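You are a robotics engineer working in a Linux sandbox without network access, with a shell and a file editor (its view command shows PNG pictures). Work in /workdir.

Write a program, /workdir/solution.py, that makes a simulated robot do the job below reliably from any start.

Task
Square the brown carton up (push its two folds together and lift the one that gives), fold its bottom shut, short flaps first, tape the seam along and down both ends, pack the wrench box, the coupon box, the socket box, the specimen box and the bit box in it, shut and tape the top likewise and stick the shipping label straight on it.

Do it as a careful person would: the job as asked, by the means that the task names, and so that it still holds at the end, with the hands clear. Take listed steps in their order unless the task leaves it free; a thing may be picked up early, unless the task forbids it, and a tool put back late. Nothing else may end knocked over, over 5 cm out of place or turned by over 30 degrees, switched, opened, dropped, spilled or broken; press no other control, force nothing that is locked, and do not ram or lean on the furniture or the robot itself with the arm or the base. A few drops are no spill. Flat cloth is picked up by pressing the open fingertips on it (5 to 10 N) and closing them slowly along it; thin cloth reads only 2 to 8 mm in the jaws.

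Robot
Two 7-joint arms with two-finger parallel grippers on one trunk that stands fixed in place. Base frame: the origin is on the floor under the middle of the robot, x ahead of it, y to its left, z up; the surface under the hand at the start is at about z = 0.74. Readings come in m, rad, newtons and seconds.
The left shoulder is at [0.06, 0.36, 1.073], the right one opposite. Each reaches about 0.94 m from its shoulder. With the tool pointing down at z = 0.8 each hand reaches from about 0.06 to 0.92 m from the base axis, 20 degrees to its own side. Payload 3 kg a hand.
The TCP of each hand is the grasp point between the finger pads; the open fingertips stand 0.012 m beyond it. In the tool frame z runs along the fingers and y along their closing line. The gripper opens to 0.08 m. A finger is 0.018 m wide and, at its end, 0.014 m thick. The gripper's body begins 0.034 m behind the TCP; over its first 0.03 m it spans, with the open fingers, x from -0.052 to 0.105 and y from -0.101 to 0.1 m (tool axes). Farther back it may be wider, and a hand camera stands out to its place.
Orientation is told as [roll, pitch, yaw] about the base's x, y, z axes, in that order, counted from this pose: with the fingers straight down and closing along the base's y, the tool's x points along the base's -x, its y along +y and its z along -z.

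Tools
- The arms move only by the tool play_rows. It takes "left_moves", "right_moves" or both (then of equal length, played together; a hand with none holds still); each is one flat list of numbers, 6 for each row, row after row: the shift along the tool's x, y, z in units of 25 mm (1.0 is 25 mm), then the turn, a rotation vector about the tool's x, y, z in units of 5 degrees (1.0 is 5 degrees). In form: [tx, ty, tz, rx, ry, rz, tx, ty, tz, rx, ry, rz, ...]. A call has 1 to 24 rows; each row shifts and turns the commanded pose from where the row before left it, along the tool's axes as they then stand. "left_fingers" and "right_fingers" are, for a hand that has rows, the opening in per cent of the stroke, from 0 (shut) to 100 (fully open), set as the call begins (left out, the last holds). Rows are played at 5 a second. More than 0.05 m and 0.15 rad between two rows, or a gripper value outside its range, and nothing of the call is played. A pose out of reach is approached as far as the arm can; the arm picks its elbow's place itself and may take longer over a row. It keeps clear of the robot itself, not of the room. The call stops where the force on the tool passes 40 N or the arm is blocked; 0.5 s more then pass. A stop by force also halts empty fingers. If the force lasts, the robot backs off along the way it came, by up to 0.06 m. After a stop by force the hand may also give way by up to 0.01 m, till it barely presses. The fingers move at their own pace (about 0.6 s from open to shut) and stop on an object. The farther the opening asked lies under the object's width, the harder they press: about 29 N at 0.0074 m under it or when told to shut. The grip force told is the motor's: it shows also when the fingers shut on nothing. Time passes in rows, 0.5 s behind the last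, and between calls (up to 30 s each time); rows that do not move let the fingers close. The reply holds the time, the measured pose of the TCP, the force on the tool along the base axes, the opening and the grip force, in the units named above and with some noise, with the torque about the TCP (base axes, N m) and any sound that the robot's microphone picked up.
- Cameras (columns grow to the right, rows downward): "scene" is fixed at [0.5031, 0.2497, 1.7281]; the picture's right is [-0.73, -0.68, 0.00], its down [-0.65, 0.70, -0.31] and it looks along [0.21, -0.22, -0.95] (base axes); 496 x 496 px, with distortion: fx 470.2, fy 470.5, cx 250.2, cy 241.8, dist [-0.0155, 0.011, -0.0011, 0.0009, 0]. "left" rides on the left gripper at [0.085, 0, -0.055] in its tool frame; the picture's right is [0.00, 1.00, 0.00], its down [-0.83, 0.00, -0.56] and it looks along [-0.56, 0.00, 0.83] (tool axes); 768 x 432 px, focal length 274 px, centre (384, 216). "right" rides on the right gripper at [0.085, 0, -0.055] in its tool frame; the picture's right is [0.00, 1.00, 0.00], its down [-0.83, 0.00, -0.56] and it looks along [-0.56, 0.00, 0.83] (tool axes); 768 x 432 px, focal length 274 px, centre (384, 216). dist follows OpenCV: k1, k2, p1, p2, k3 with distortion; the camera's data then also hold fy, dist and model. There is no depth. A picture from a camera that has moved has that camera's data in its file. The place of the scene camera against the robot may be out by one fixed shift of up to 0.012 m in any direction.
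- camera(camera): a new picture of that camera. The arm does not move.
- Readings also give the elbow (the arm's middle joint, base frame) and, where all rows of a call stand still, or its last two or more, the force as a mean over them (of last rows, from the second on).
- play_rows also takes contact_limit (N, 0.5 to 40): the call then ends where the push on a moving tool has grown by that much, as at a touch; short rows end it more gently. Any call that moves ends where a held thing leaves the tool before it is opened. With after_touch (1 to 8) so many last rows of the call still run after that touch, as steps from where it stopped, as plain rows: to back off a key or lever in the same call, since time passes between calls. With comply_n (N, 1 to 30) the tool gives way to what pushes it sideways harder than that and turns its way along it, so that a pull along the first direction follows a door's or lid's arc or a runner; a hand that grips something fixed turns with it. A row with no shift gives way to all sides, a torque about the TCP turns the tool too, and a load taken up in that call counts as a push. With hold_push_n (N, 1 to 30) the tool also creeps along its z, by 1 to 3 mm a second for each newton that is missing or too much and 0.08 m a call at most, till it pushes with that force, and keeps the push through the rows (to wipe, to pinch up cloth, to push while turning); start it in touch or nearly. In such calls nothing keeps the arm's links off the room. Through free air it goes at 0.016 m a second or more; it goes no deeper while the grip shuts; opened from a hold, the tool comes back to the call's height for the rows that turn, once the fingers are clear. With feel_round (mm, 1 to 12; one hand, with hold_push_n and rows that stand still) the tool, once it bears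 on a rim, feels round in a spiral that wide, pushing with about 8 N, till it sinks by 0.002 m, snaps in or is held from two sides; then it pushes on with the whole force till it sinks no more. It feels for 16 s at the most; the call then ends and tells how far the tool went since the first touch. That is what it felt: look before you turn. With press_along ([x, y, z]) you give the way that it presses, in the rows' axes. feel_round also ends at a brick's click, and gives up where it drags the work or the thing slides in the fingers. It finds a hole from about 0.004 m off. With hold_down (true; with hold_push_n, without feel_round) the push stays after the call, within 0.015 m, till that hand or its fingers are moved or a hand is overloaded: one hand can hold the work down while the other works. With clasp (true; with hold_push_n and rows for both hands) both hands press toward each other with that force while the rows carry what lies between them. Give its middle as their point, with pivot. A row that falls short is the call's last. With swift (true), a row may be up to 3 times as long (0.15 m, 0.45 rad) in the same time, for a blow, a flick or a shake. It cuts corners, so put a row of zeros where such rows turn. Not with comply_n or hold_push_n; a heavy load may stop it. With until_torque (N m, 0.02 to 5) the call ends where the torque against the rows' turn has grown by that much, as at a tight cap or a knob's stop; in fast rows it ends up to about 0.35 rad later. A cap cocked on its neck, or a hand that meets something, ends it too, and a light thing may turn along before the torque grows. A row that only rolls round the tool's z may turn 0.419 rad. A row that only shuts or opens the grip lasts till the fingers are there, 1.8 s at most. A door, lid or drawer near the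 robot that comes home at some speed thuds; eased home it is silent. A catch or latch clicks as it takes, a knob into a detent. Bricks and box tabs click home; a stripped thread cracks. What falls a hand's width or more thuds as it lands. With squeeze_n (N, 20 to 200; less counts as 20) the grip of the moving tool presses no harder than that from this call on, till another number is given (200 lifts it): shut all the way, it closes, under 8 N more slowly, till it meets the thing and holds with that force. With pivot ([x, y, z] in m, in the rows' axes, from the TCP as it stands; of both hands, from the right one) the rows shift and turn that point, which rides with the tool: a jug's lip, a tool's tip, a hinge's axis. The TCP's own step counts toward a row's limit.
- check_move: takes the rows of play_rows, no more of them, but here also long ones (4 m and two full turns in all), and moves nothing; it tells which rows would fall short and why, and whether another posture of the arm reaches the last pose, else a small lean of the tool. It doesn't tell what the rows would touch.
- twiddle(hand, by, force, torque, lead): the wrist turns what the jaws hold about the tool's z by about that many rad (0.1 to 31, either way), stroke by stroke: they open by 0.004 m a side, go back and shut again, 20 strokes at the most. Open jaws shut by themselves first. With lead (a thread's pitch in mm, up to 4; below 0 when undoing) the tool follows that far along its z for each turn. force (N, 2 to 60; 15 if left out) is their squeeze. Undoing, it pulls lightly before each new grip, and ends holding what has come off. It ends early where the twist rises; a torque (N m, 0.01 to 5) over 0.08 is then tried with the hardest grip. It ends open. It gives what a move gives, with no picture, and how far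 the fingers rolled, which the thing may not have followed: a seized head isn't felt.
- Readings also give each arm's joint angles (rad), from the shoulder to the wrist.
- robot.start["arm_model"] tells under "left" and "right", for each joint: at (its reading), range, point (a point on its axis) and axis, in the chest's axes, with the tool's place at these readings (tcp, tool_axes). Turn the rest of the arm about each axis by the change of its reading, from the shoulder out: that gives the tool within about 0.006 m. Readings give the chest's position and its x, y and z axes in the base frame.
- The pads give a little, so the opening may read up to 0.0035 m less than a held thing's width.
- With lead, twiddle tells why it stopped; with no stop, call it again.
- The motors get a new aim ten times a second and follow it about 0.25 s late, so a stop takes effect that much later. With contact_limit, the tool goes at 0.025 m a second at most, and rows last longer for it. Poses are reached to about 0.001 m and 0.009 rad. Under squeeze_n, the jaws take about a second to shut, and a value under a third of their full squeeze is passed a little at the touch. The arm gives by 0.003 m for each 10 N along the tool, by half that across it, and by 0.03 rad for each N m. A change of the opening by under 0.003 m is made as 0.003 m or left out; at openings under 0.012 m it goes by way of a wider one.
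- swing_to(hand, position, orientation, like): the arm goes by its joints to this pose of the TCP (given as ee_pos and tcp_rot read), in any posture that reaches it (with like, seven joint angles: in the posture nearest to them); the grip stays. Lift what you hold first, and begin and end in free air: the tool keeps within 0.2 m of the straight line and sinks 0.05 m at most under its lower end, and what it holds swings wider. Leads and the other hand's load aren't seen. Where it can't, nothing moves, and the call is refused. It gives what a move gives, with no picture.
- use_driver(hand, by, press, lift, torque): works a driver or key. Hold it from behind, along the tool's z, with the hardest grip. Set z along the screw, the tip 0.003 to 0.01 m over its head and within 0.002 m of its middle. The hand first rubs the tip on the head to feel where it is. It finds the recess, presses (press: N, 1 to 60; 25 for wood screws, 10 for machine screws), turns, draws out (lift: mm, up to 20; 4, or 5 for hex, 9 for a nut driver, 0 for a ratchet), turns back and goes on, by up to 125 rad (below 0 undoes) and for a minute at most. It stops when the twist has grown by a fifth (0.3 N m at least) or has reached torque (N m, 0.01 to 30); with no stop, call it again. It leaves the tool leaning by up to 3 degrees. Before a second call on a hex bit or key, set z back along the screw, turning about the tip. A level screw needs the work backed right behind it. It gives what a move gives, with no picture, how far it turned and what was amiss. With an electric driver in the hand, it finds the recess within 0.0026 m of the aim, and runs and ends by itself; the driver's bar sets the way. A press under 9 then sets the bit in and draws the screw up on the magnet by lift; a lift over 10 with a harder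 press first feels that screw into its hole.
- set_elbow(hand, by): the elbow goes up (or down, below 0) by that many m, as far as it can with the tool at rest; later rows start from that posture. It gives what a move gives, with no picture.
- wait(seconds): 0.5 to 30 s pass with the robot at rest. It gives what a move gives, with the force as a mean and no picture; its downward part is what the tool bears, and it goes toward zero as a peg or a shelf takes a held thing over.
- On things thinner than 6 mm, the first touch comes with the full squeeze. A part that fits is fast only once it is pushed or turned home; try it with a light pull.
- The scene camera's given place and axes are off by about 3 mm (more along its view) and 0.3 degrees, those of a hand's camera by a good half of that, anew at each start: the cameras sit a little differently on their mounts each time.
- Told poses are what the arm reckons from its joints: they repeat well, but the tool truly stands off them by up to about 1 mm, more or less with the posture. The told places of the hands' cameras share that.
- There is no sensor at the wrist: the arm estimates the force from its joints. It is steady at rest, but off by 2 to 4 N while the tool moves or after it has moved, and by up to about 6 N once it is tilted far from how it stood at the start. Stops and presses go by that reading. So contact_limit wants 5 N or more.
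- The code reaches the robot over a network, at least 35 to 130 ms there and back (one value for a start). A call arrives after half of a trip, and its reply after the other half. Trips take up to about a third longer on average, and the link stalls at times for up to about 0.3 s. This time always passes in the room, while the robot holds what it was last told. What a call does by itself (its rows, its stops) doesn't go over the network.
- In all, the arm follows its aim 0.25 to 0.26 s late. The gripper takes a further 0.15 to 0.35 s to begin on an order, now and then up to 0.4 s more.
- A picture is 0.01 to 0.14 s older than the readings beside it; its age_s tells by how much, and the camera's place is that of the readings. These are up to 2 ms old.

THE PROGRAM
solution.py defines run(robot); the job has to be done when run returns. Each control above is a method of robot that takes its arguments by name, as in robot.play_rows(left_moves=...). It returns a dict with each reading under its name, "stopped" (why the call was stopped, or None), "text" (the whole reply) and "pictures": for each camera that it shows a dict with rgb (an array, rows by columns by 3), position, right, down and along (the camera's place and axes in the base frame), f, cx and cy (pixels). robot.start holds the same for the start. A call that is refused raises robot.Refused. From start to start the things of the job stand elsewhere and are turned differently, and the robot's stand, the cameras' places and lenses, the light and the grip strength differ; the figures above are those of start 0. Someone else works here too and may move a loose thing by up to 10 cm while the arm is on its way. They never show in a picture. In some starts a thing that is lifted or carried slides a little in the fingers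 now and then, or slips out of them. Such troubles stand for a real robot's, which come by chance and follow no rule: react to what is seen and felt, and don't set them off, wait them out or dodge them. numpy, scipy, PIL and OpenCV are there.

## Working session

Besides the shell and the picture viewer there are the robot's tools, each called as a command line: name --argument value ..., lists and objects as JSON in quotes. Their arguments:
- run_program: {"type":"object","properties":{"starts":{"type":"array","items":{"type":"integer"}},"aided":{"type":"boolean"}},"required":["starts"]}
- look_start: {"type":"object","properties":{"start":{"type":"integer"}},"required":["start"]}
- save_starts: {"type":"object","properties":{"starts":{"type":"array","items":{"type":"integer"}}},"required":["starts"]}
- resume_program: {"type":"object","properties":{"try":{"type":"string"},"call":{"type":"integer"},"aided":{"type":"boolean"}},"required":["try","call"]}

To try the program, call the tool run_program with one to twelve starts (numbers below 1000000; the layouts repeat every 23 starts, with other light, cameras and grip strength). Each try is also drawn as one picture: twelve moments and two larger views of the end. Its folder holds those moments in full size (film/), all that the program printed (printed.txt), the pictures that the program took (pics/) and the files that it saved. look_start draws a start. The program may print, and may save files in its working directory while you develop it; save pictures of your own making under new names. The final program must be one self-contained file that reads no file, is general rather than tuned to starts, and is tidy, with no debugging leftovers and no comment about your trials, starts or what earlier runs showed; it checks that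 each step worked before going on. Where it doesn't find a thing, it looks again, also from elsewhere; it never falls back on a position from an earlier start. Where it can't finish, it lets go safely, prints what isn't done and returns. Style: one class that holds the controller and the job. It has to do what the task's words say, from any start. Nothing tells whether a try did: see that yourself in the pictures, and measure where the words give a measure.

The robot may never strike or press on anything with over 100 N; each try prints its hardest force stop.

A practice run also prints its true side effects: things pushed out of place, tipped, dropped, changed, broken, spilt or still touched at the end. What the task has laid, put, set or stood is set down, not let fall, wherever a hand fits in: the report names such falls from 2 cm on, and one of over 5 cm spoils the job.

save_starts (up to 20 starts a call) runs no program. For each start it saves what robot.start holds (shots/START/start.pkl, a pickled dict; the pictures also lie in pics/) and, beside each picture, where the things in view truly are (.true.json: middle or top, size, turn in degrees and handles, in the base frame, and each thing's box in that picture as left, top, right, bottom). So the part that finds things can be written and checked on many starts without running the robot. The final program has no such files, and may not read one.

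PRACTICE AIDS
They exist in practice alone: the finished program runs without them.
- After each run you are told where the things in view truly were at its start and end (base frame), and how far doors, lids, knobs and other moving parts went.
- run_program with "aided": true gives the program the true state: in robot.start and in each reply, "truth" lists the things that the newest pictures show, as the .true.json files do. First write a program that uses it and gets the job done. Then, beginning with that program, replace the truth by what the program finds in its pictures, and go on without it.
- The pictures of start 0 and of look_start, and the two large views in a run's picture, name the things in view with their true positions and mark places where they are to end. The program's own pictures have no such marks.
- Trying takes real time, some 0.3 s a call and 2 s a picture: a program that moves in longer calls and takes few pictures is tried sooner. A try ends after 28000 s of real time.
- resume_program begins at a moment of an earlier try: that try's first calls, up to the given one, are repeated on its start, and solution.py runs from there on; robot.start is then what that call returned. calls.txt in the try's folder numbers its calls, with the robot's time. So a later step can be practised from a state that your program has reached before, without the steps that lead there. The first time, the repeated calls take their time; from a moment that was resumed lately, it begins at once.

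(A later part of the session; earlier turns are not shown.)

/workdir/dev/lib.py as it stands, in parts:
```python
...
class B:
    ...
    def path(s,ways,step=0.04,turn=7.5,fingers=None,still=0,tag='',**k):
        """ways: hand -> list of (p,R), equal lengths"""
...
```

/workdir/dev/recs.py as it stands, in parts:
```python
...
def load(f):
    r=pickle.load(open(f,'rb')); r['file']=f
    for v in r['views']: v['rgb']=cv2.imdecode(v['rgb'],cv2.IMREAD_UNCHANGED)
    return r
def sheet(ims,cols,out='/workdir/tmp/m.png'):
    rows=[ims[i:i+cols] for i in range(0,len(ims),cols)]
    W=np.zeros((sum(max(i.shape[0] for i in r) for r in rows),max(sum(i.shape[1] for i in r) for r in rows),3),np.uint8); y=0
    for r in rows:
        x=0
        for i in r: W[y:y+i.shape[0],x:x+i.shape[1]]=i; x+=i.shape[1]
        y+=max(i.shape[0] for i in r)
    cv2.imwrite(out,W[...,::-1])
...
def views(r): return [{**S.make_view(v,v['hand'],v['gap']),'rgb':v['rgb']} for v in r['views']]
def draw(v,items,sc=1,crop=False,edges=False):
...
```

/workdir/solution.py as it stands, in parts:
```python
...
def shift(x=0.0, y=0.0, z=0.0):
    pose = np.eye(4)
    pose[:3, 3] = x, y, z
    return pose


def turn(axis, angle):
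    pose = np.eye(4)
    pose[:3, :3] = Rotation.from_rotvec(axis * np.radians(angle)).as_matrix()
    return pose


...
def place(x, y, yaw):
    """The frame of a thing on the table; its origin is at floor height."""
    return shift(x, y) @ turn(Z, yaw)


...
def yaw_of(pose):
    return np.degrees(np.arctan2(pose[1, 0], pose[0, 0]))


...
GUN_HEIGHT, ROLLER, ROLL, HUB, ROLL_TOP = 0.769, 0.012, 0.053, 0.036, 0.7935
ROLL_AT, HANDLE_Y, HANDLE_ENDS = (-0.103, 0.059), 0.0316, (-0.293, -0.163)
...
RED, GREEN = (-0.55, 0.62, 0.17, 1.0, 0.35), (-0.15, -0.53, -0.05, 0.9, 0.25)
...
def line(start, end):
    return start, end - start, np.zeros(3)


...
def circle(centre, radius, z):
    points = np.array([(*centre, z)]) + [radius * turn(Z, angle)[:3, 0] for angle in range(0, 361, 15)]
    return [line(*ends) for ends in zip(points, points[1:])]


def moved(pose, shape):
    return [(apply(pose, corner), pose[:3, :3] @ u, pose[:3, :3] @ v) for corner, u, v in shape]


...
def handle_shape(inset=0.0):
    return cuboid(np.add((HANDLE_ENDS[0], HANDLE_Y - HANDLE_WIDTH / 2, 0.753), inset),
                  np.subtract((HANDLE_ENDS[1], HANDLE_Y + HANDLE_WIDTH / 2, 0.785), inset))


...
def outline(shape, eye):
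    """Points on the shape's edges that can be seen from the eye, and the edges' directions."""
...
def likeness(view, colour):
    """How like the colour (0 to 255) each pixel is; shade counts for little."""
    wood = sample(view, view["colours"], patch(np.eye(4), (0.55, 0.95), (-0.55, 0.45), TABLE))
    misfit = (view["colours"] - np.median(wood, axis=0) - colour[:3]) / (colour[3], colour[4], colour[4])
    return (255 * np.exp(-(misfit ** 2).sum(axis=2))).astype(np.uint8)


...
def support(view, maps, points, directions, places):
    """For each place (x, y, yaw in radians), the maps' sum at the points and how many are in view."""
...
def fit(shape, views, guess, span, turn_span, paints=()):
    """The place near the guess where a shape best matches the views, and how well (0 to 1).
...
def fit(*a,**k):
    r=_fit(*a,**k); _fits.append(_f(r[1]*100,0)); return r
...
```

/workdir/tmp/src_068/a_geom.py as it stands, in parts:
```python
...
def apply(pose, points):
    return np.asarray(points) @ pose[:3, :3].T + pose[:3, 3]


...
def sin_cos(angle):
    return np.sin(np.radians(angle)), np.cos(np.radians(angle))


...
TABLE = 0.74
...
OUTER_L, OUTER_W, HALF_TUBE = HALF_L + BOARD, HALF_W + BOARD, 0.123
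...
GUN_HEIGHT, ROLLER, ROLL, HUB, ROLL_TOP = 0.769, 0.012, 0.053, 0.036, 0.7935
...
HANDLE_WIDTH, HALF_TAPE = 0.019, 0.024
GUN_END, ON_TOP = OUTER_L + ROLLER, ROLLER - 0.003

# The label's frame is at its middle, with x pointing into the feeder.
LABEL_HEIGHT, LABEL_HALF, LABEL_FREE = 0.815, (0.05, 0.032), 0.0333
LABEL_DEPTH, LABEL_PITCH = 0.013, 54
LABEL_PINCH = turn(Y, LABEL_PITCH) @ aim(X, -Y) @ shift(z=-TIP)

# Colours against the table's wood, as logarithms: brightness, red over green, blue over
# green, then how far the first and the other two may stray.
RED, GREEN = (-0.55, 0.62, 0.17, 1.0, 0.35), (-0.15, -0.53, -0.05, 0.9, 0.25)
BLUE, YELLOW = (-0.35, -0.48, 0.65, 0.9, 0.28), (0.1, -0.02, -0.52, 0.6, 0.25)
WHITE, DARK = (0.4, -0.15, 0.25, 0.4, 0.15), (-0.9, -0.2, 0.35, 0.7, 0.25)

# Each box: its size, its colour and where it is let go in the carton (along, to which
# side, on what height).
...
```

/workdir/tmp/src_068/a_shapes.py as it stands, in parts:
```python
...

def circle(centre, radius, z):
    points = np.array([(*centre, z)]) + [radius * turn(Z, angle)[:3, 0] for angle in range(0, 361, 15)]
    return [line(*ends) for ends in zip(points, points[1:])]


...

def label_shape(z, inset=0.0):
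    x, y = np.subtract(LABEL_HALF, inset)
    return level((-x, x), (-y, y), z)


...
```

```bash
cd /workdir && cat > tmp/g3.py <<'E'
import sys,glob; sys.path.insert(0,'/workdir/dev')
from recs import *
from solution import *
from scipy.optimize import minimize
ORANGE=(-0.3, 0.22, -0.45, 0.8, 0.17)
C=shift(-ROLL_AT[0],-ROLL_AT[1],-GUN_HEIGHT)
corners=np.array([(-0.175,0.018,0.741),(-0.175,0.069,0.741),(-0.077,0.07,0.741),(0.005,0.003,0.741),(0,-0.008,0.741),(-0.062,0.011,0.741)])
plate=[line(a,b) for a,b in zip(corners,np.roll(corners,1,0))]
edges=moved(C,handle_shape()+circle(ROLL_AT,ROLL,ROLL_TOP)+circle(ROLL_AT,ROLL,0.7445)+plate)
red=moved(C,handle_shape(0.004)); orange=moved(C,circle(ROLL_AT,0.045,0.769))
def P(p,roll): return place(p[0],p[1],p[2]*500)@shift(z=p[3])@turn(Y,p[4]*500)@turn(X,roll+p[5]*500)
ims=[]
for pat,roll,z,pitch,g in (('runs/075*/look*',180,0.769,0,(0.72,-0.33)),('runs/076*/look*',-90,0.793,-15,(0.85,-0.2)),('runs/068_start47/look_31[3-9]*',90,0.8,5,(0.82,-0.52))):
    V=[views(load(f))[0] for f in sorted(glob.glob(pat))]
    R=shift(z=z)@turn(Y,pitch)@turn(X,roll)
    f,m=fit(moved(R,edges),V,place(*g,0),0.05,180,[(moved(R,red),RED),(moved(R,orange),ORANGE)])
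    L=[[v['edges'],likeness(v,RED)[None]] for v in V]
    def cost(p):
        T=P(p,roll); t=0
        for v,l in zip(V,L):
            for sh,maps,w in zip((edges,red),l,(2,.5)):
                pts,d=outline(moved(T,sh),v['eye']); a,b=support(v,maps,pts,d,np.zeros((1,3))); t-=w*a[0]/(b[0]+.1*len(pts))
        return t/len(V)
    best=None
    for dz,dp in ((0,0),(0.005,3),(-0.005,-3),(0.01,0),(0,-6),(0,6)):
        p0=np.array([*f[:2,3],yaw_of(f)/500,z+dz,(pitch+dp)/500,0])
        r=minimize(cost,p0,method='Nelder-Mead',options=dict(initial_simplex=np.vstack([p0,p0+np.eye(6)*0.006]),maxfev=250))
        if best is None or r.fun<best.fun: best=r
    p=best.x; print(pat,m.round(2),p[:2].round(3),'yaw',p[2]*500,'z',p[3].round(4),'pitch',p[4]*500,'roll',roll+p[5]*500,best.fun)
    for v in V: 
        im=draw(v,[(edges,P(p,roll),(0,255,255))],2,True); k=330/max(im.shape); ims.append(cv2.resize(im,None,fx=k,fy=k,interpolation=cv2.INTER_AREA))
sheet(ims,4)
E
time python3 tmp/g3.py
```

```text
runs/075*/look* [0.14 0.36 0.28] [ 0.717 -0.337] yaw -125.40186437842277 z 0.7691 pitch -2.4653085223896936 roll 180.45658734318025 -0.49907288949630063
runs/076*/look* [0.05 0.41 0.65] [ 0.854 -0.206] yaw 175.6491993894934 z 0.7942 pitch -21.485407412614745 roll -88.93662879428665 -0.699496080301915
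runs/068_start47/look_31[3-9]* [0.07 0.65 0.53] [ 0.831 -0.539] yaw 5.934570100953912 z 0.773 pitch 3.8448655841409596 roll 72.92400109991684 -0.6768450050208307
real	4m19.296s
user	4m18.447s
sys	0m0.401s
```

View /workdir/tmp/m.png

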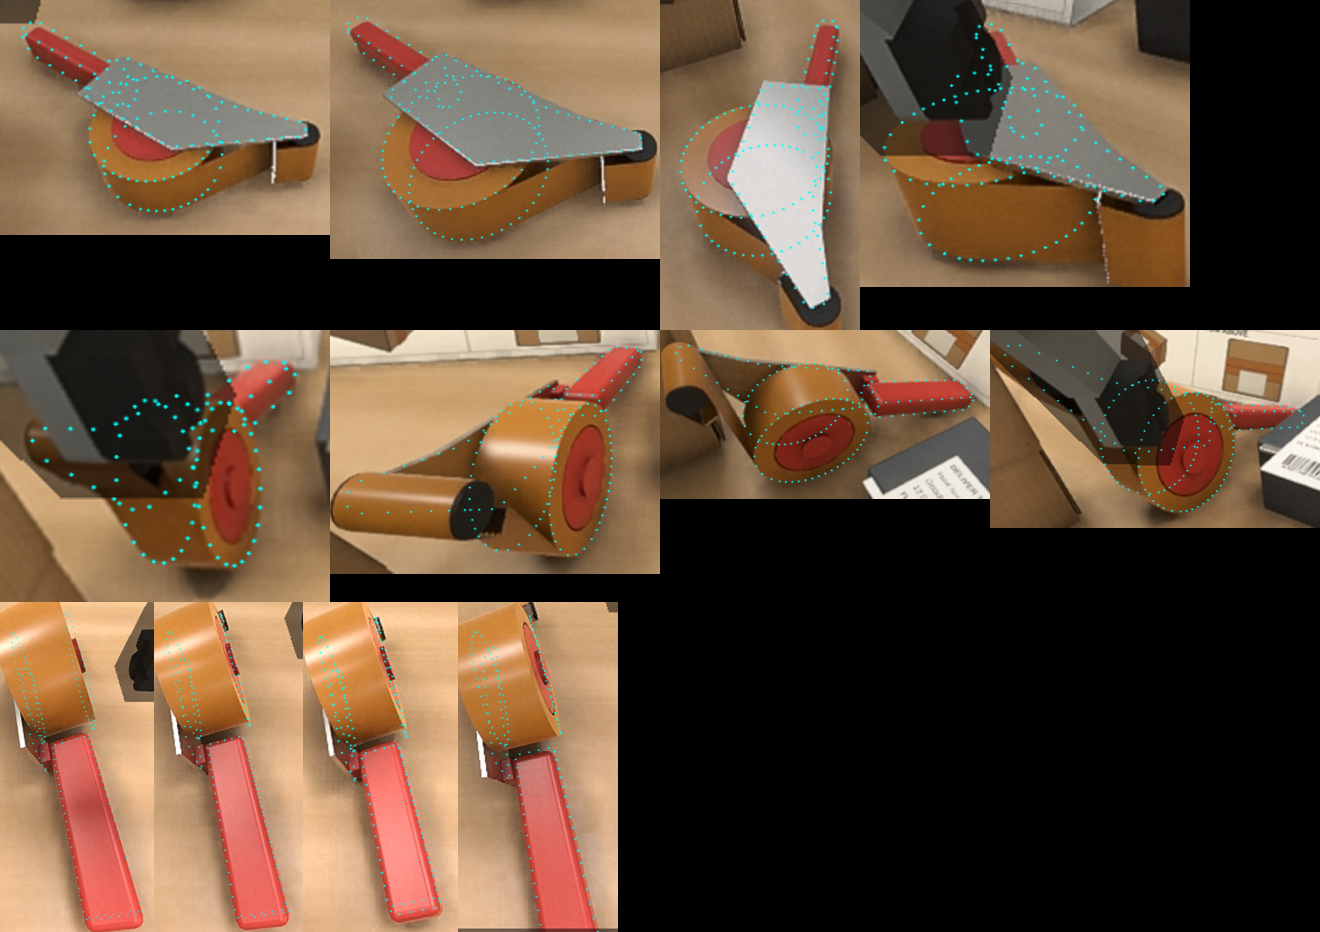

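```bash
cd /workdir && python3 - <<'E'
def rep(p,old,new):
    s=open(p).read(); assert s.count(old)==1,(p,old); open(p,'w').write(s.replace(old,new))
rep('src/a_geom.py','''GUN_END, ON_TOP = OUTER_L + ROLLER, ROLLER - 0.003
''','''GUN_END, ON_TOP = OUTER_L + ROLLER, ROLLER - 0.003
PLATE = ((-0.175, 0.018), (-0.175, 0.069), (-0.077, 0.07), (0.005, 0.003), (0, -0.008), (-0.062, 0.011))

# The ways in which a fallen gun can rest, as its poses in a frame under its roll.
PLATE_DOWN, PLATE_UP, UPRIGHT, UPSIDE_DOWN = range(4)
GUN_RESTS = [shift(z=z) @ turn(Y, pitch) @ turn(X, roll) @ np.linalg.inv(shift(*ROLL_AT, GUN_HEIGHT))
             for z, pitch, roll in ((0.769, 0, 0), (0.769, -2.5, 180), (0.802, -6, 90), (0.794, -21.5, -90))]
IN_THE_CLEAR = place(0.63, -0.45, 0)
''')
rep('src/a_geom.py','''WHITE, DARK = (0.4, -0.15, 0.25, 0.4, 0.15), (-0.9, -0.2, 0.35, 0.7, 0.25)
''','''WHITE, DARK = (0.4, -0.15, 0.25, 0.4, 0.15), (-0.9, -0.2, 0.35, 0.7, 0.25)
ORANGE = (-0.3, 0.22, -0.45, 0.8, 0.17)
''')
rep('src/a_shapes.py','''def circle(centre, radius, z):
    points = np.array([(*centre, z)]) + [radius * turn(Z, angle)[:3, 0] for angle in range(0, 361, 15)]
    return [line(*ends) for ends in zip(points, points[1:])]
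''','''def polygon(corners, z):
    points = np.array([(x, y, z) for x, y in corners])
    return [line(*ends) for ends in zip(points, np.roll(points, 1, axis=0))]


def circle(centre, radius, z):
    return polygon(centre + radius * np.transpose(sin_cos(np.arange(0, 360, 15))), z)
''')
rep('src/a_shapes.py','''def label_shape(z, inset=0.0):''','''def fallen_gun_shape(rest):
    """The edges and the paints that show from above when the gun rests that way."""
    def upper(lines):
        return [part for part in moved(GUN_RESTS[rest], lines) if part[0][2] > level_of_roll - 0.01]

    def rings(radius):
        return circle(ROLL_AT, radius, ROLL_TOP) + circle(ROLL_AT, radius, 2 * GUN_HEIGHT - ROLL_TOP)

    level_of_roll = apply(GUN_RESTS[rest], (*ROLL_AT, GUN_HEIGHT))[2]
    edges = moved(GUN_RESTS[rest], handle_shape()) + upper(rings(ROLL) + polygon(PLATE, TABLE + 0.001))
    red = moved(GUN_RESTS[rest], handle_shape(0.004))
    if rest == PLATE_DOWN:
        return edges + upper(rings(HUB)), [(red + upper(rings(HUB - 0.008)), RED), (upper(rings(0.045)), ORANGE)]
    return edges, [(red, RED), (upper(circle(ROLL_AT, ROLL, GUN_HEIGHT) + circle((0, 0), ROLLER, GUN_HEIGHT)), ORANGE)]


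def label_shape(z, inset=0.0):''')
E
./build.sh dev; cat > tmp/g4.py <<'E'
import sys,glob,time; sys.path.insert(0,'/workdir/dev')
from recs import *
from solution import *
ims=[]
ring=circle((0,0),0.045,0.78)
for pat in ('runs/069*/look*','runs/070*/look*','runs/071*/look*','runs/072*/look*','runs/073*/look*','runs/074*/look*','runs/075*/look_09[46]*','runs/076*/look_09[46]*','runs/068_start47/look_317*','runs/068_start47/look_31[37]*','runs/068_start35/look_003*','runs/068_start46/look_081*'):
    V=[views(load(f))[0] for f in sorted(glob.glob(pat))]; t=time.time()
    g,m0=fit(ring,V[:1],place(0.75,-0.38,0),0.3,0,[(ring,ORANGE)]*3)
    res=[]
    for rest in range(4):
        e,p=fallen_gun_shape(rest); f,m=fit(e,V,g,0.05,180,p); res.append((f,m))
    sc=[m@(3,1,1) for f,m in res]; b=int(np.argmax(sc))
    print(pat[5:8],g[:2,3].round(2),m0[1].round(2),'best',b,res[b][0][:2,3].round(3),round(yaw_of(res[b][0])),*[(m*100).astype(int) for f,m in res],round(time.time()-t))
    im=draw(V[-1],[(fallen_gun_shape(b)[0],res[b][0],(0,255,255))],2,True); k=300/max(im.shape); ims.append(cv2.resize(im,None,fx=k,fy=k,interpolation=cv2.INTER_AREA))
sheet(ims,4)
E
python3 tmp/g4.py
```

```text
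069 [ 0.73 -0.34] 0.44 best 1 [ 0.724 -0.348] -129 [12 31 36] [14 51 57] [ 3 37 55] [ 3 50 65] 9
070 [ 0.74 -0.36] 0.54 best 1 [ 0.766 -0.355] -112 [12 33 37] [17 49 55] [ 4 24 57] [ 2 39 61] 8
071 [ 0.76 -0.28] 0.45 best 2 [ 0.749 -0.334] 164 [ 9  5 43] [ 7  2 54] [ 8  1 60] [ 6  0 67] 8
072 [ 0.48 -0.39] 0.05 best 3 [ 0.494 -0.346] -89 [8 0 6] [9 0 3] [ 6  0 18] [ 9  0 16] 9
073 [ 0.85 -0.2 ] 0.35 best 2 [ 0.837 -0.225] -166 [ 7 37 34] [10 56  6] [13 50 63] [20 58 31] 7
074 [ 0.81 -0.18] 0.45 best 0 [ 0.807 -0.182] -171 [23 81 49] [ 5 71 44] [ 4 79 52] [11 83 30] 7
075 [ 0.86 -0.24] nan best 0 [ 0.877 -0.293] -174 [-9223372036854775808 -9223372036854775808 -9223372036854775808] [-9223372036854775808 -9223372036854775808 -9223372036854775808] [-9223372036854775808 -9223372036854775808 -9223372036854775808] [-9223372036854775808 -9223372036854775808 -9223372036854775808] 0/workdir/solution.py:402: RuntimeWarning: invalid value encountered in divide
  matches = sums[0] / sums[1]
/workdir/tmp/g4.py:13: RuntimeWarning: invalid value encountered in cast
  print(pat[5:8],g[:2,3].round(2),m0[1].round(2),'best',b,res[b][0][:2,3].round(3),round(yaw_of(res[b][0])),*[(m*100).astype(int) for f,m in res],round(time.time()-t))
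Traceback (most recent call last):
  File "/workdir/tmp/g4.py", line 14, in <module>
    im=draw(V[-1],[(fallen_gun_shape(b)[0],res[b][0],(0,255,255))],2,True); k=300/max(im.shape); ims.append(cv2.resize(im,None,fx=k,fy=k,interpolation=cv2.INTER_AREA))
            ~^^^^
IndexError: list index out of range
```

View /workdir/tmp/m.png

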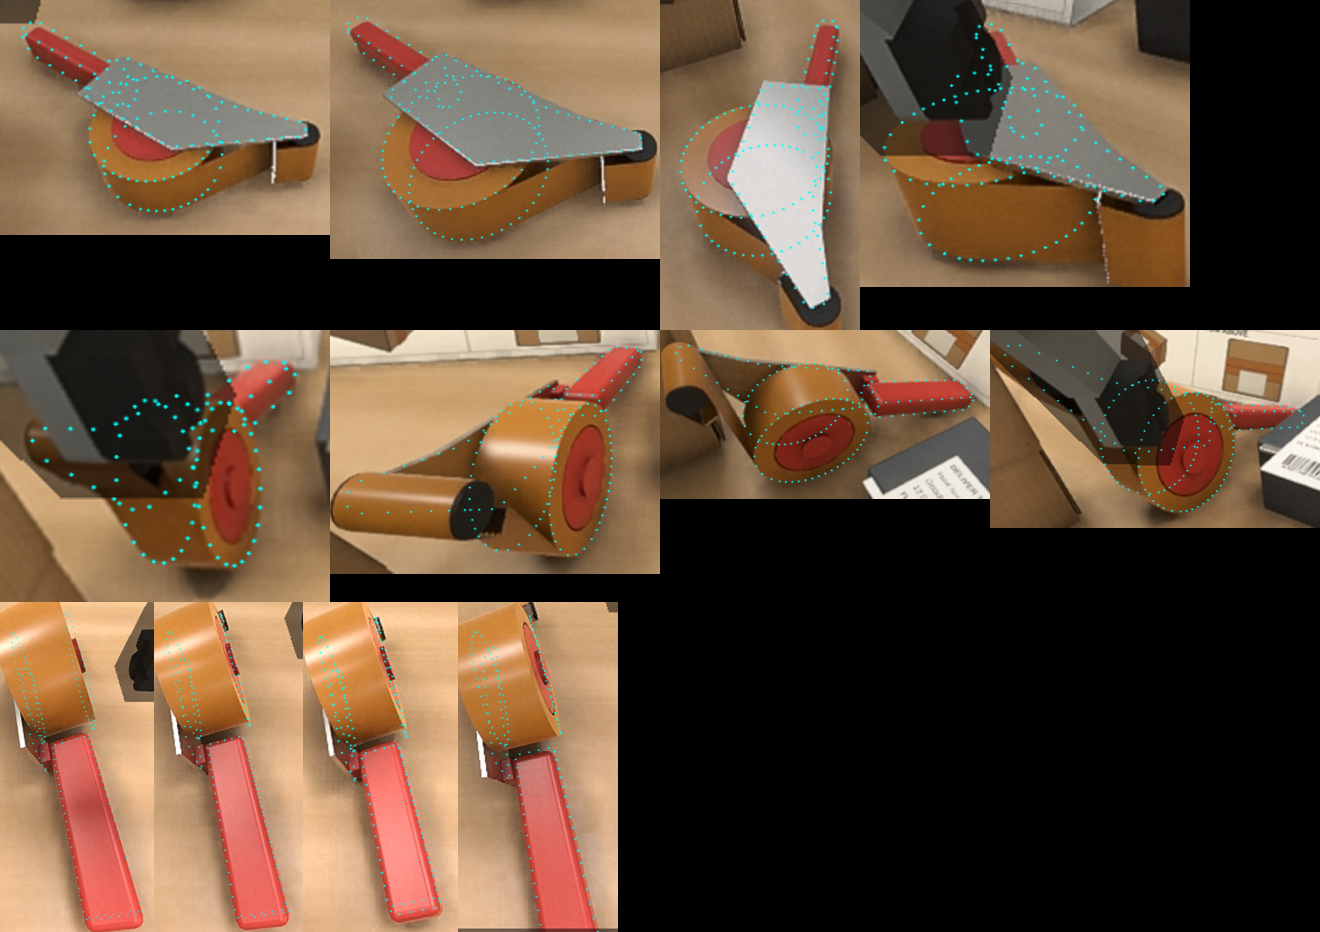

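```bash
cd /workdir && ls runs/075*/look* runs/076*/look*; cat > tmp/g4.py <<'E'
import sys,glob,time; sys.path.insert(0,'/workdir/dev')
from recs import *
from solution import *
ims=[]
ring=circle((0,0),0.045,0.78)
for pat in ('runs/069*/look*','runs/071*/look*','runs/073*/look*','runs/075*/look_00[13]*','runs/075*/look_00[15]*','runs/076*/look_00[13]*','runs/076*/look_00[15]*','runs/068_start47/look_317*','runs/068_start47/look_31[37]*','runs/068_start35/look_003*','runs/068_start46/look_081*'):
    V=[views(load(f))[0] for f in sorted(glob.glob(pat))]; t=time.time()
    g,m0=fit(ring,V[:1],place(0.75,-0.38,0),0.3,0,[(ring,ORANGE)]*3)
    res=[]
    for rest in range(4):
        e,p=fallen_gun_shape(rest); f,m=max((fit(e,V,g@turn(Z,y),0.04,30,p) for y in range(0,360,60)),key=lambda r:r[1]@(3,1,1)); res.append((f,m))
    sc=[m@(3,1,1) for f,m in res]; b=int(np.argmax(sc))
    print(pat[5:8],g[:2,3].round(2),m0[1].round(2),'best',b,res[b][0][:2,3].round(3),round(yaw_of(res[b][0])),*[(m*100).astype(int) for f,m in res],round(time.time()-t))
    im=draw(V[-1],[(fallen_gun_shape(b)[0],res[b][0],(0,255,255))],2,True); k=300/max(im.shape); ims.append(cv2.resize(im,None,fx=k,fy=k,interpolation=cv2.INTER_AREA))
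sheet(ims,4)
E
python3 tmp/g4.py
```

```text
runs/075_start50/look_001_run.pkl
runs/075_start50/look_003_run.pkl
runs/075_start50/look_005_run.pkl
runs/075_start50/look_007_run.pkl
runs/076_start35/look_001_run.pkl
runs/076_start35/look_003_run.pkl
runs/076_start35/look_005_run.pkl
runs/076_start35/look_007_run.pkl
069 [ 0.73 -0.34] 0.44 best 1 [ 0.725 -0.348] -128 [12 31 36] [17 50 54] [ 4 30 45] [ 4 50 64] 12
071 [ 0.76 -0.28] 0.45 best 3 [ 0.745 -0.312] -167 [ 9  5 43] [ 7  2 54] [ 6  2 54] [ 9  1 58] 12
073 [ 0.85 -0.2 ] 0.35 best 2 [ 0.836 -0.225] -166 [ 8 36 36] [ 9 56  6] [13 49 63] [20 58 31] 11
075 [ 0.72 -0.33] 0.44 best 1 [ 0.716 -0.337] -126 [12 31 31] [18 47 39] [ 2 30 35] [ 4 39 38] 26
075 [ 0.72 -0.33] 0.44 best 1 [ 0.718 -0.337] -125 [10 25 15] [17 48 27] [ 9 36  0] [ 5 33 30] 27
076 [ 0.85 -0.2 ] 0.34 best 3 [ 0.859 -0.205] 176 [ 8 30 39] [ 7 47 16] [11 51 46] [16 64 39] 27
076 [ 0.85 -0.2 ] 0.34 best 3 [ 0.854 -0.206] 175 [ 8 38 47] [ 6 41 25] [12 44 40] [22 68 34] 27
068 [ 0.88 -0.52] 0.44 best 2 [ 0.832 -0.528] 12 [ 7 38 38] [ 7 58 32] [ 8 58 44] [ 7 60 23] 15
068 [ 0.89 -0.51] 0.57 best 2 [ 0.85  -0.528] 12 [ 8 36 45] [ 6 55 31] [ 8 56 40] [ 8 51 32] 30
068 [ 0.79 -0.47] 0.76 best 0 [ 0.778 -0.461] 9 [31 75 79] [15 71  5] [ 8 43 40] [ 6 53 54] 11
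068 [ 0.79 -0.39] 0.43 best 0 [ 0.768 -0.396] 25 [27 76 45] [10 67 12] [10 58 46] [10 53 48] 19
```

View /workdir/tmp/m.png

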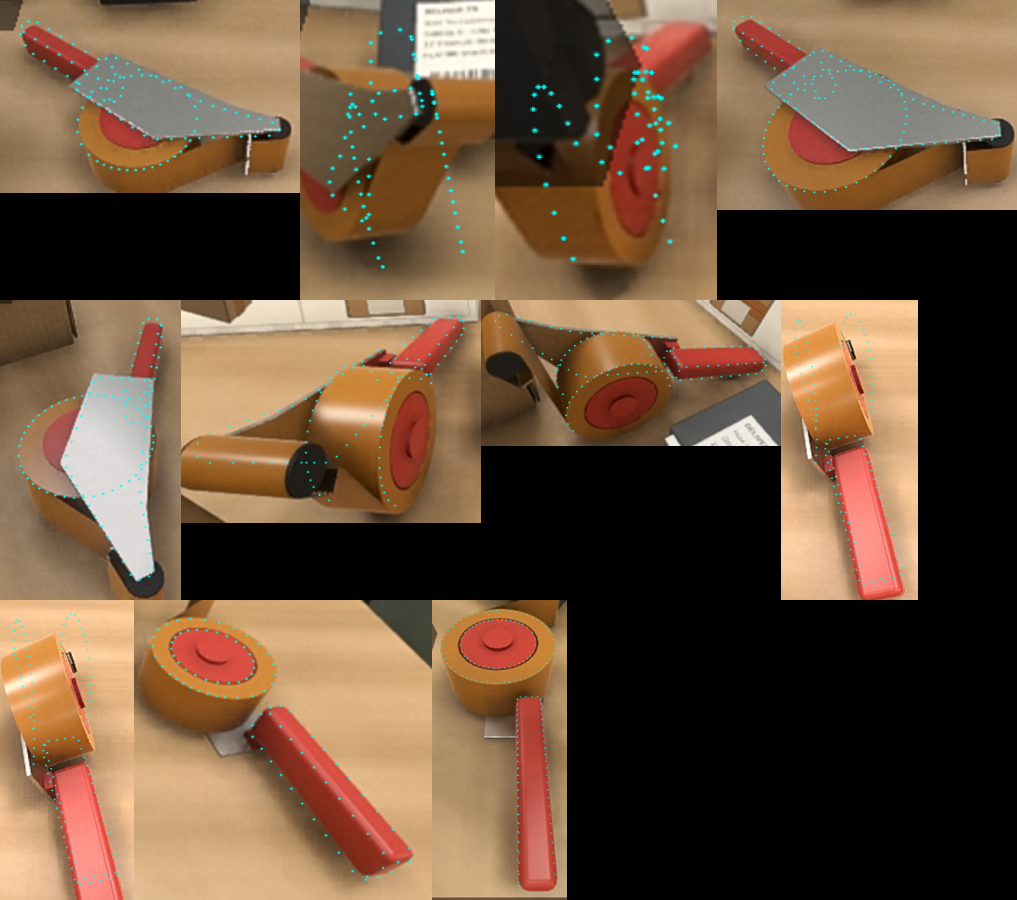

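```bash
cd /workdir && cat > tmp/g3.py <<'E'
import sys,glob; sys.path.insert(0,'/workdir/dev')
from recs import *
from solution import *
from scipy.optimize import differential_evolution
from scipy.ndimage import map_coordinates
C=shift(-ROLL_AT[0],-ROLL_AT[1],-GUN_HEIGHT)
up=lambda L:[l for l in L if l[0][1]>0.03]
edges=moved(C,handle_shape()+circle(ROLL_AT,ROLL,ROLL_TOP)+up(circle(ROLL_AT,ROLL,0.7445))+circle(ROLL_AT,HUB,ROLL_TOP))
def P(p): return place(p[0],p[1],p[2])@shift(z=p[3])@turn(Y,p[4])@turn(X,p[5])
V=[views(load(f))[0] for f in sorted(glob.glob('runs/068_start47/look_31[3-9]*'))]
T0=P([0.83,-0.53,10,0.8,-6,85])
O=[outline(edges,apply(np.linalg.inv(T0),v['eye'])) for v in V]
E=[np.array([cv2.GaussianBlur(m,(0,0),1.5) for m in v['edges']]) for v in V]
def cost(p):
    T=P(p); t=0
    for v,e,(pts,d) in zip(V,E,O):
        a,b=support(v,e,apply(T,pts),d@T[:3,:3].T,np.zeros((1,3))); t-=a[0]/(b[0]+.1*len(pts))
    return t/4
for seed in range(2):
    r=differential_evolution(cost,[(0.79,0.87),(-0.55,-0.5),(5,16),(0.78,0.82),(-14,4),(65,100)],seed=seed,maxiter=120,popsize=14,polish=False,tol=0.003); print(r.x.round(3),r.fun)
ims=[]
for v in V: 
    im=draw(v,[(edges,P(r.x),(0,255,255))],2,True); k=420/max(im.shape); ims.append(cv2.resize(im,None,fx=k,fy=k,interpolation=cv2.INTER_AREA))
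sheet(ims,4)
E
time python3 tmp/g3.py
```

```text
[ 0.816 -0.53   9.54   0.8   -8.652 68.132] -0.19264140527489243
[ 0.816 -0.53   9.689  0.8   -8.659 67.993] -0.19251475250616823
real	0m8.938s
user	0m8.919s
sys	0m0.175s
```

View /workdir/tmp/m.png

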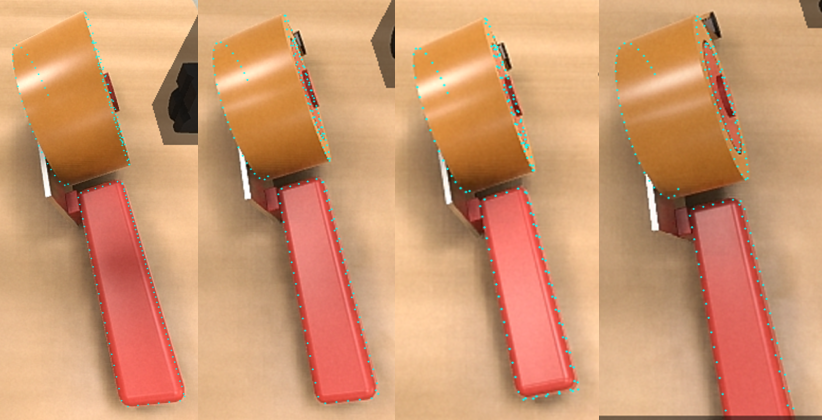

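```bash
cd /workdir; ls; wc -l src/*.py; cat build.sh; cat src/a_geom.py
```

```text
__pycache__
build.sh
dev
pics
runs
shots
solution.py
src
start0
tmp
  157 src/a_geom.py
  250 src/a_shapes.py
  168 src/b_motion.py
  114 src/c_vision.py
  738 src/d_job.py
  113 src/z_dev.py
 1540 total
#!/bin/bash
set -e
# build.sh [truth|assist|free] ; without an argument the clean program
cd /workdir/src; cat a_geom.py a_shapes.py b_motion.py c_vision.py d_job.py > ../solution.py
if [ -n "$1" ]; then sed "s/MODE='truth'/MODE='$1'/" z_dev.py >> ../solution.py; fi
if [ -n "$2" ]; then cat /workdir/$2 >> ../solution.py; fi
python3 -m py_compile ../solution.py
"""Squares up a flat carton, packs it, tapes it and labels it with two arms.

Poses are 4 x 4 matrices in the base frame; lengths are in metres, angles in
degrees. Two-handed moves are planned for the left hand in the carton's frame
and mirrored for the right.
"""
import itertools

import cv2
import numpy as np
from scipy.spatial.transform import Rotation

LEFT, RIGHT = "left", "right"
HANDS = (LEFT, RIGHT)
X, Y, Z = np.eye(3)
MIRROR = np.diag([1.0, -1.0, 1.0, 1.0])


def shift(x=0.0, y=0.0, z=0.0):
    pose = np.eye(4)
    pose[:3, 3] = x, y, z
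    return pose


def turn(axis, angle):
    pose = np.eye(4)
    pose[:3, :3] = Rotation.from_rotvec(axis * np.radians(angle)).as_matrix()
    return pose


def aim(z, x):
    """The orientation with these z and x axes."""
    pose = np.eye(4)
    pose[:3, :3] = np.column_stack([x, np.cross(z, x), z])
    return pose


def place(x, y, yaw):
    """The frame of a thing on the table; its origin is at floor height."""
    return shift(x, y) @ turn(Z, yaw)


def mirror(pose):
    return MIRROR @ pose @ MIRROR


def apply(pose, points):
    return np.asarray(points) @ pose[:3, :3].T + pose[:3, 3]


def yaw_of(pose):
    return np.degrees(np.arctan2(pose[1, 0], pose[0, 0]))


def sin_cos(angle):
    return np.sin(np.radians(angle)), np.cos(np.radians(angle))


def difference(a, b):
    """The shift (base axes) and the rotation vector (a's axes) from a to b."""
    return b[:3, 3] - a[:3, 3], Rotation.from_matrix(a[:3, :3].T @ b[:3, :3]).as_rotvec()


def apart(a, b):
    """The distance and the angle between two poses."""
    step, twist = difference(a, b)
    return np.linalg.norm(step), np.degrees(np.linalg.norm(twist))


def near(a, b, distance, angle):
    return bool(np.all(np.less_equal(apart(a, b), (distance, angle))))


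def between(a, b, part):
    step, twist = difference(a, b)
    pose = shift(*step * part) @ a
    pose[:3, :3] = a[:3, :3] @ Rotation.from_rotvec(twist * part).as_matrix()
    return pose


def sweep(start, end, step=6.0):
    """Evenly spaced angles after start, up to end."""
    return np.linspace(start, end, int(abs(end - start) / step) + 2)[1:]


def patch(frame, xs, ys, z):
    """Points that cover a level rectangle."""
    grid = [np.linspace(low, high, int((high - low) / 0.006) + 2) for low, high in (xs, ys)]
    return apply(frame, [(x, y, z) for x, y in itertools.product(*grid)])


def room(frame, blocks, points):
    """The least distance from the points to blocks given by their corners in a frame."""
    local = apply(np.linalg.inv(frame), points)
    least = np.inf
    for low, high in blocks:
        out = np.maximum(np.subtract(low, local), np.subtract(local, high))
        signed = np.linalg.norm(np.maximum(out, 0), axis=1) + np.minimum(out.max(axis=1), 0)
        least = min(least, signed.min(initial=np.inf))
    return least


# The hand, named after the side that its camera is on when it points down.
CAMERA_BEHIND = aim(-Z, -X)
CAMERA_OUTSIDE = aim(-Z, Y)
OVERLOOK = shift(0.58, 0.24, 1.03) @ turn(Y, -10) @ CAMERA_BEHIND
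BESIDE = shift(0.68, 0.21) @ CAMERA_OUTSIDE
TIP, FINGER_HALF, FINGER_THICK, OPEN = 0.012, 0.009, 0.014, 0.08
TIP_EDGES = [(-FINGER_HALF, 0, TIP), (FINGER_HALF, 0, TIP)]
SHOULDER = {LEFT: np.array([0.06, 0.36, 1.073]), RIGHT: np.array([0.06, -0.36, 1.073])}

# The carton: half sizes between the creases and over the board, and the heights
# of its upper face when it stands on its open top flaps and on its shut bottom.
TABLE = 0.74
BOARD, SLOT = 0.0035, 0.003
HALF_L, HALF_W, FLAP = 0.105, 0.075, 0.075
OUTER_L, OUTER_W, HALF_TUBE = HALF_L + BOARD, HALF_W + BOARD, 0.123
LEFT_FOLD, RIGHT_FOLD = HALF_L, -HALF_L - 2 * HALF_W
BOTTOM_FACE, TOP_FACE = 0.9155, 0.8425
WORKPLACE = place(0.672, -0.065, 0)

# The tape gun's frame is at its roller, with x pointing away from the handle.
GUN_HEIGHT, ROLLER, ROLL, HUB, ROLL_TOP = 0.769, 0.012, 0.053, 0.036, 0.7935
ROLL_AT, HANDLE_Y, HANDLE_ENDS = (-0.103, 0.059), 0.0316, (-0.293, -0.163)
GUN_GRIP = shift(-0.172, HANDLE_Y, GUN_HEIGHT) @ CAMERA_BEHIND
GUN_LEVEL = shift(0.62, -0.44, 0.95) @ CAMERA_BEHIND
HANDLE_WIDTH, HALF_TAPE = 0.019, 0.024
GUN_END, ON_TOP = OUTER_L + ROLLER, ROLLER - 0.003
PLATE = ((-0.175, 0.018), (-0.175, 0.069), (-0.077, 0.07), (0.005, 0.003), (0, -0.008), (-0.062, 0.011))

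# The ways in which a fallen gun can rest, as its poses in a frame under its roll.
PLATE_DOWN, PLATE_UP, UPRIGHT, UPSIDE_DOWN = range(4)
GUN_RESTS = [shift(z=z) @ turn(Y, pitch) @ turn(X, roll) @ np.linalg.inv(shift(*ROLL_AT, GUN_HEIGHT))
             for z, pitch, roll in ((0.769, 0, 0), (0.769, -2.5, 180), (0.802, -6, 90), (0.794, -21.5, -90))]
IN_THE_CLEAR = place(0.63, -0.45, 0)

# The label's frame is at its middle, with x pointing into the feeder.
LABEL_HEIGHT, LABEL_HALF, LABEL_FREE = 0.815, (0.05, 0.032), 0.0333
LABEL_DEPTH, LABEL_PITCH = 0.013, 54
LABEL_PINCH = turn(Y, LABEL_PITCH) @ aim(X, -Y) @ shift(z=-TIP)

# Colours against the table's wood, as logarithms: brightness, red over green, blue over
# green, then how far the first and the other two may stray.
RED, GREEN = (-0.55, 0.62, 0.17, 1.0, 0.35), (-0.15, -0.53, -0.05, 0.9, 0.25)
BLUE, YELLOW = (-0.35, -0.48, 0.65, 0.9, 0.28), (0.1, -0.02, -0.52, 0.6, 0.25)
WHITE, DARK = (0.4, -0.15, 0.25, 0.4, 0.15), (-0.9, -0.2, 0.35, 0.7, 0.25)
ORANGE = (-0.3, 0.22, -0.45, 0.8, 0.17)

# Each box: its size, its colour and where it is let go in the carton (along, to which
# side, on what height).
BOXES = {
    "wrench": ((0.15, 0.036, 0.022), GREEN, (0.02, -1, 0.747)),
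    "coupon": ((0.09, 0.04, 0.024), BLUE, (-0.047, 1, 0.747)),
    "socket": ((0.08, 0.052, 0.032), RED, (0.048, 1, 0.747)),
    "specimen": ((0.072, 0.04, 0.03), YELLOW, (-0.014, -1, 0.769)),
    "bit": ((0.06, 0.045, 0.028), WHITE, (0.035, 1, 0.779)),
}
```

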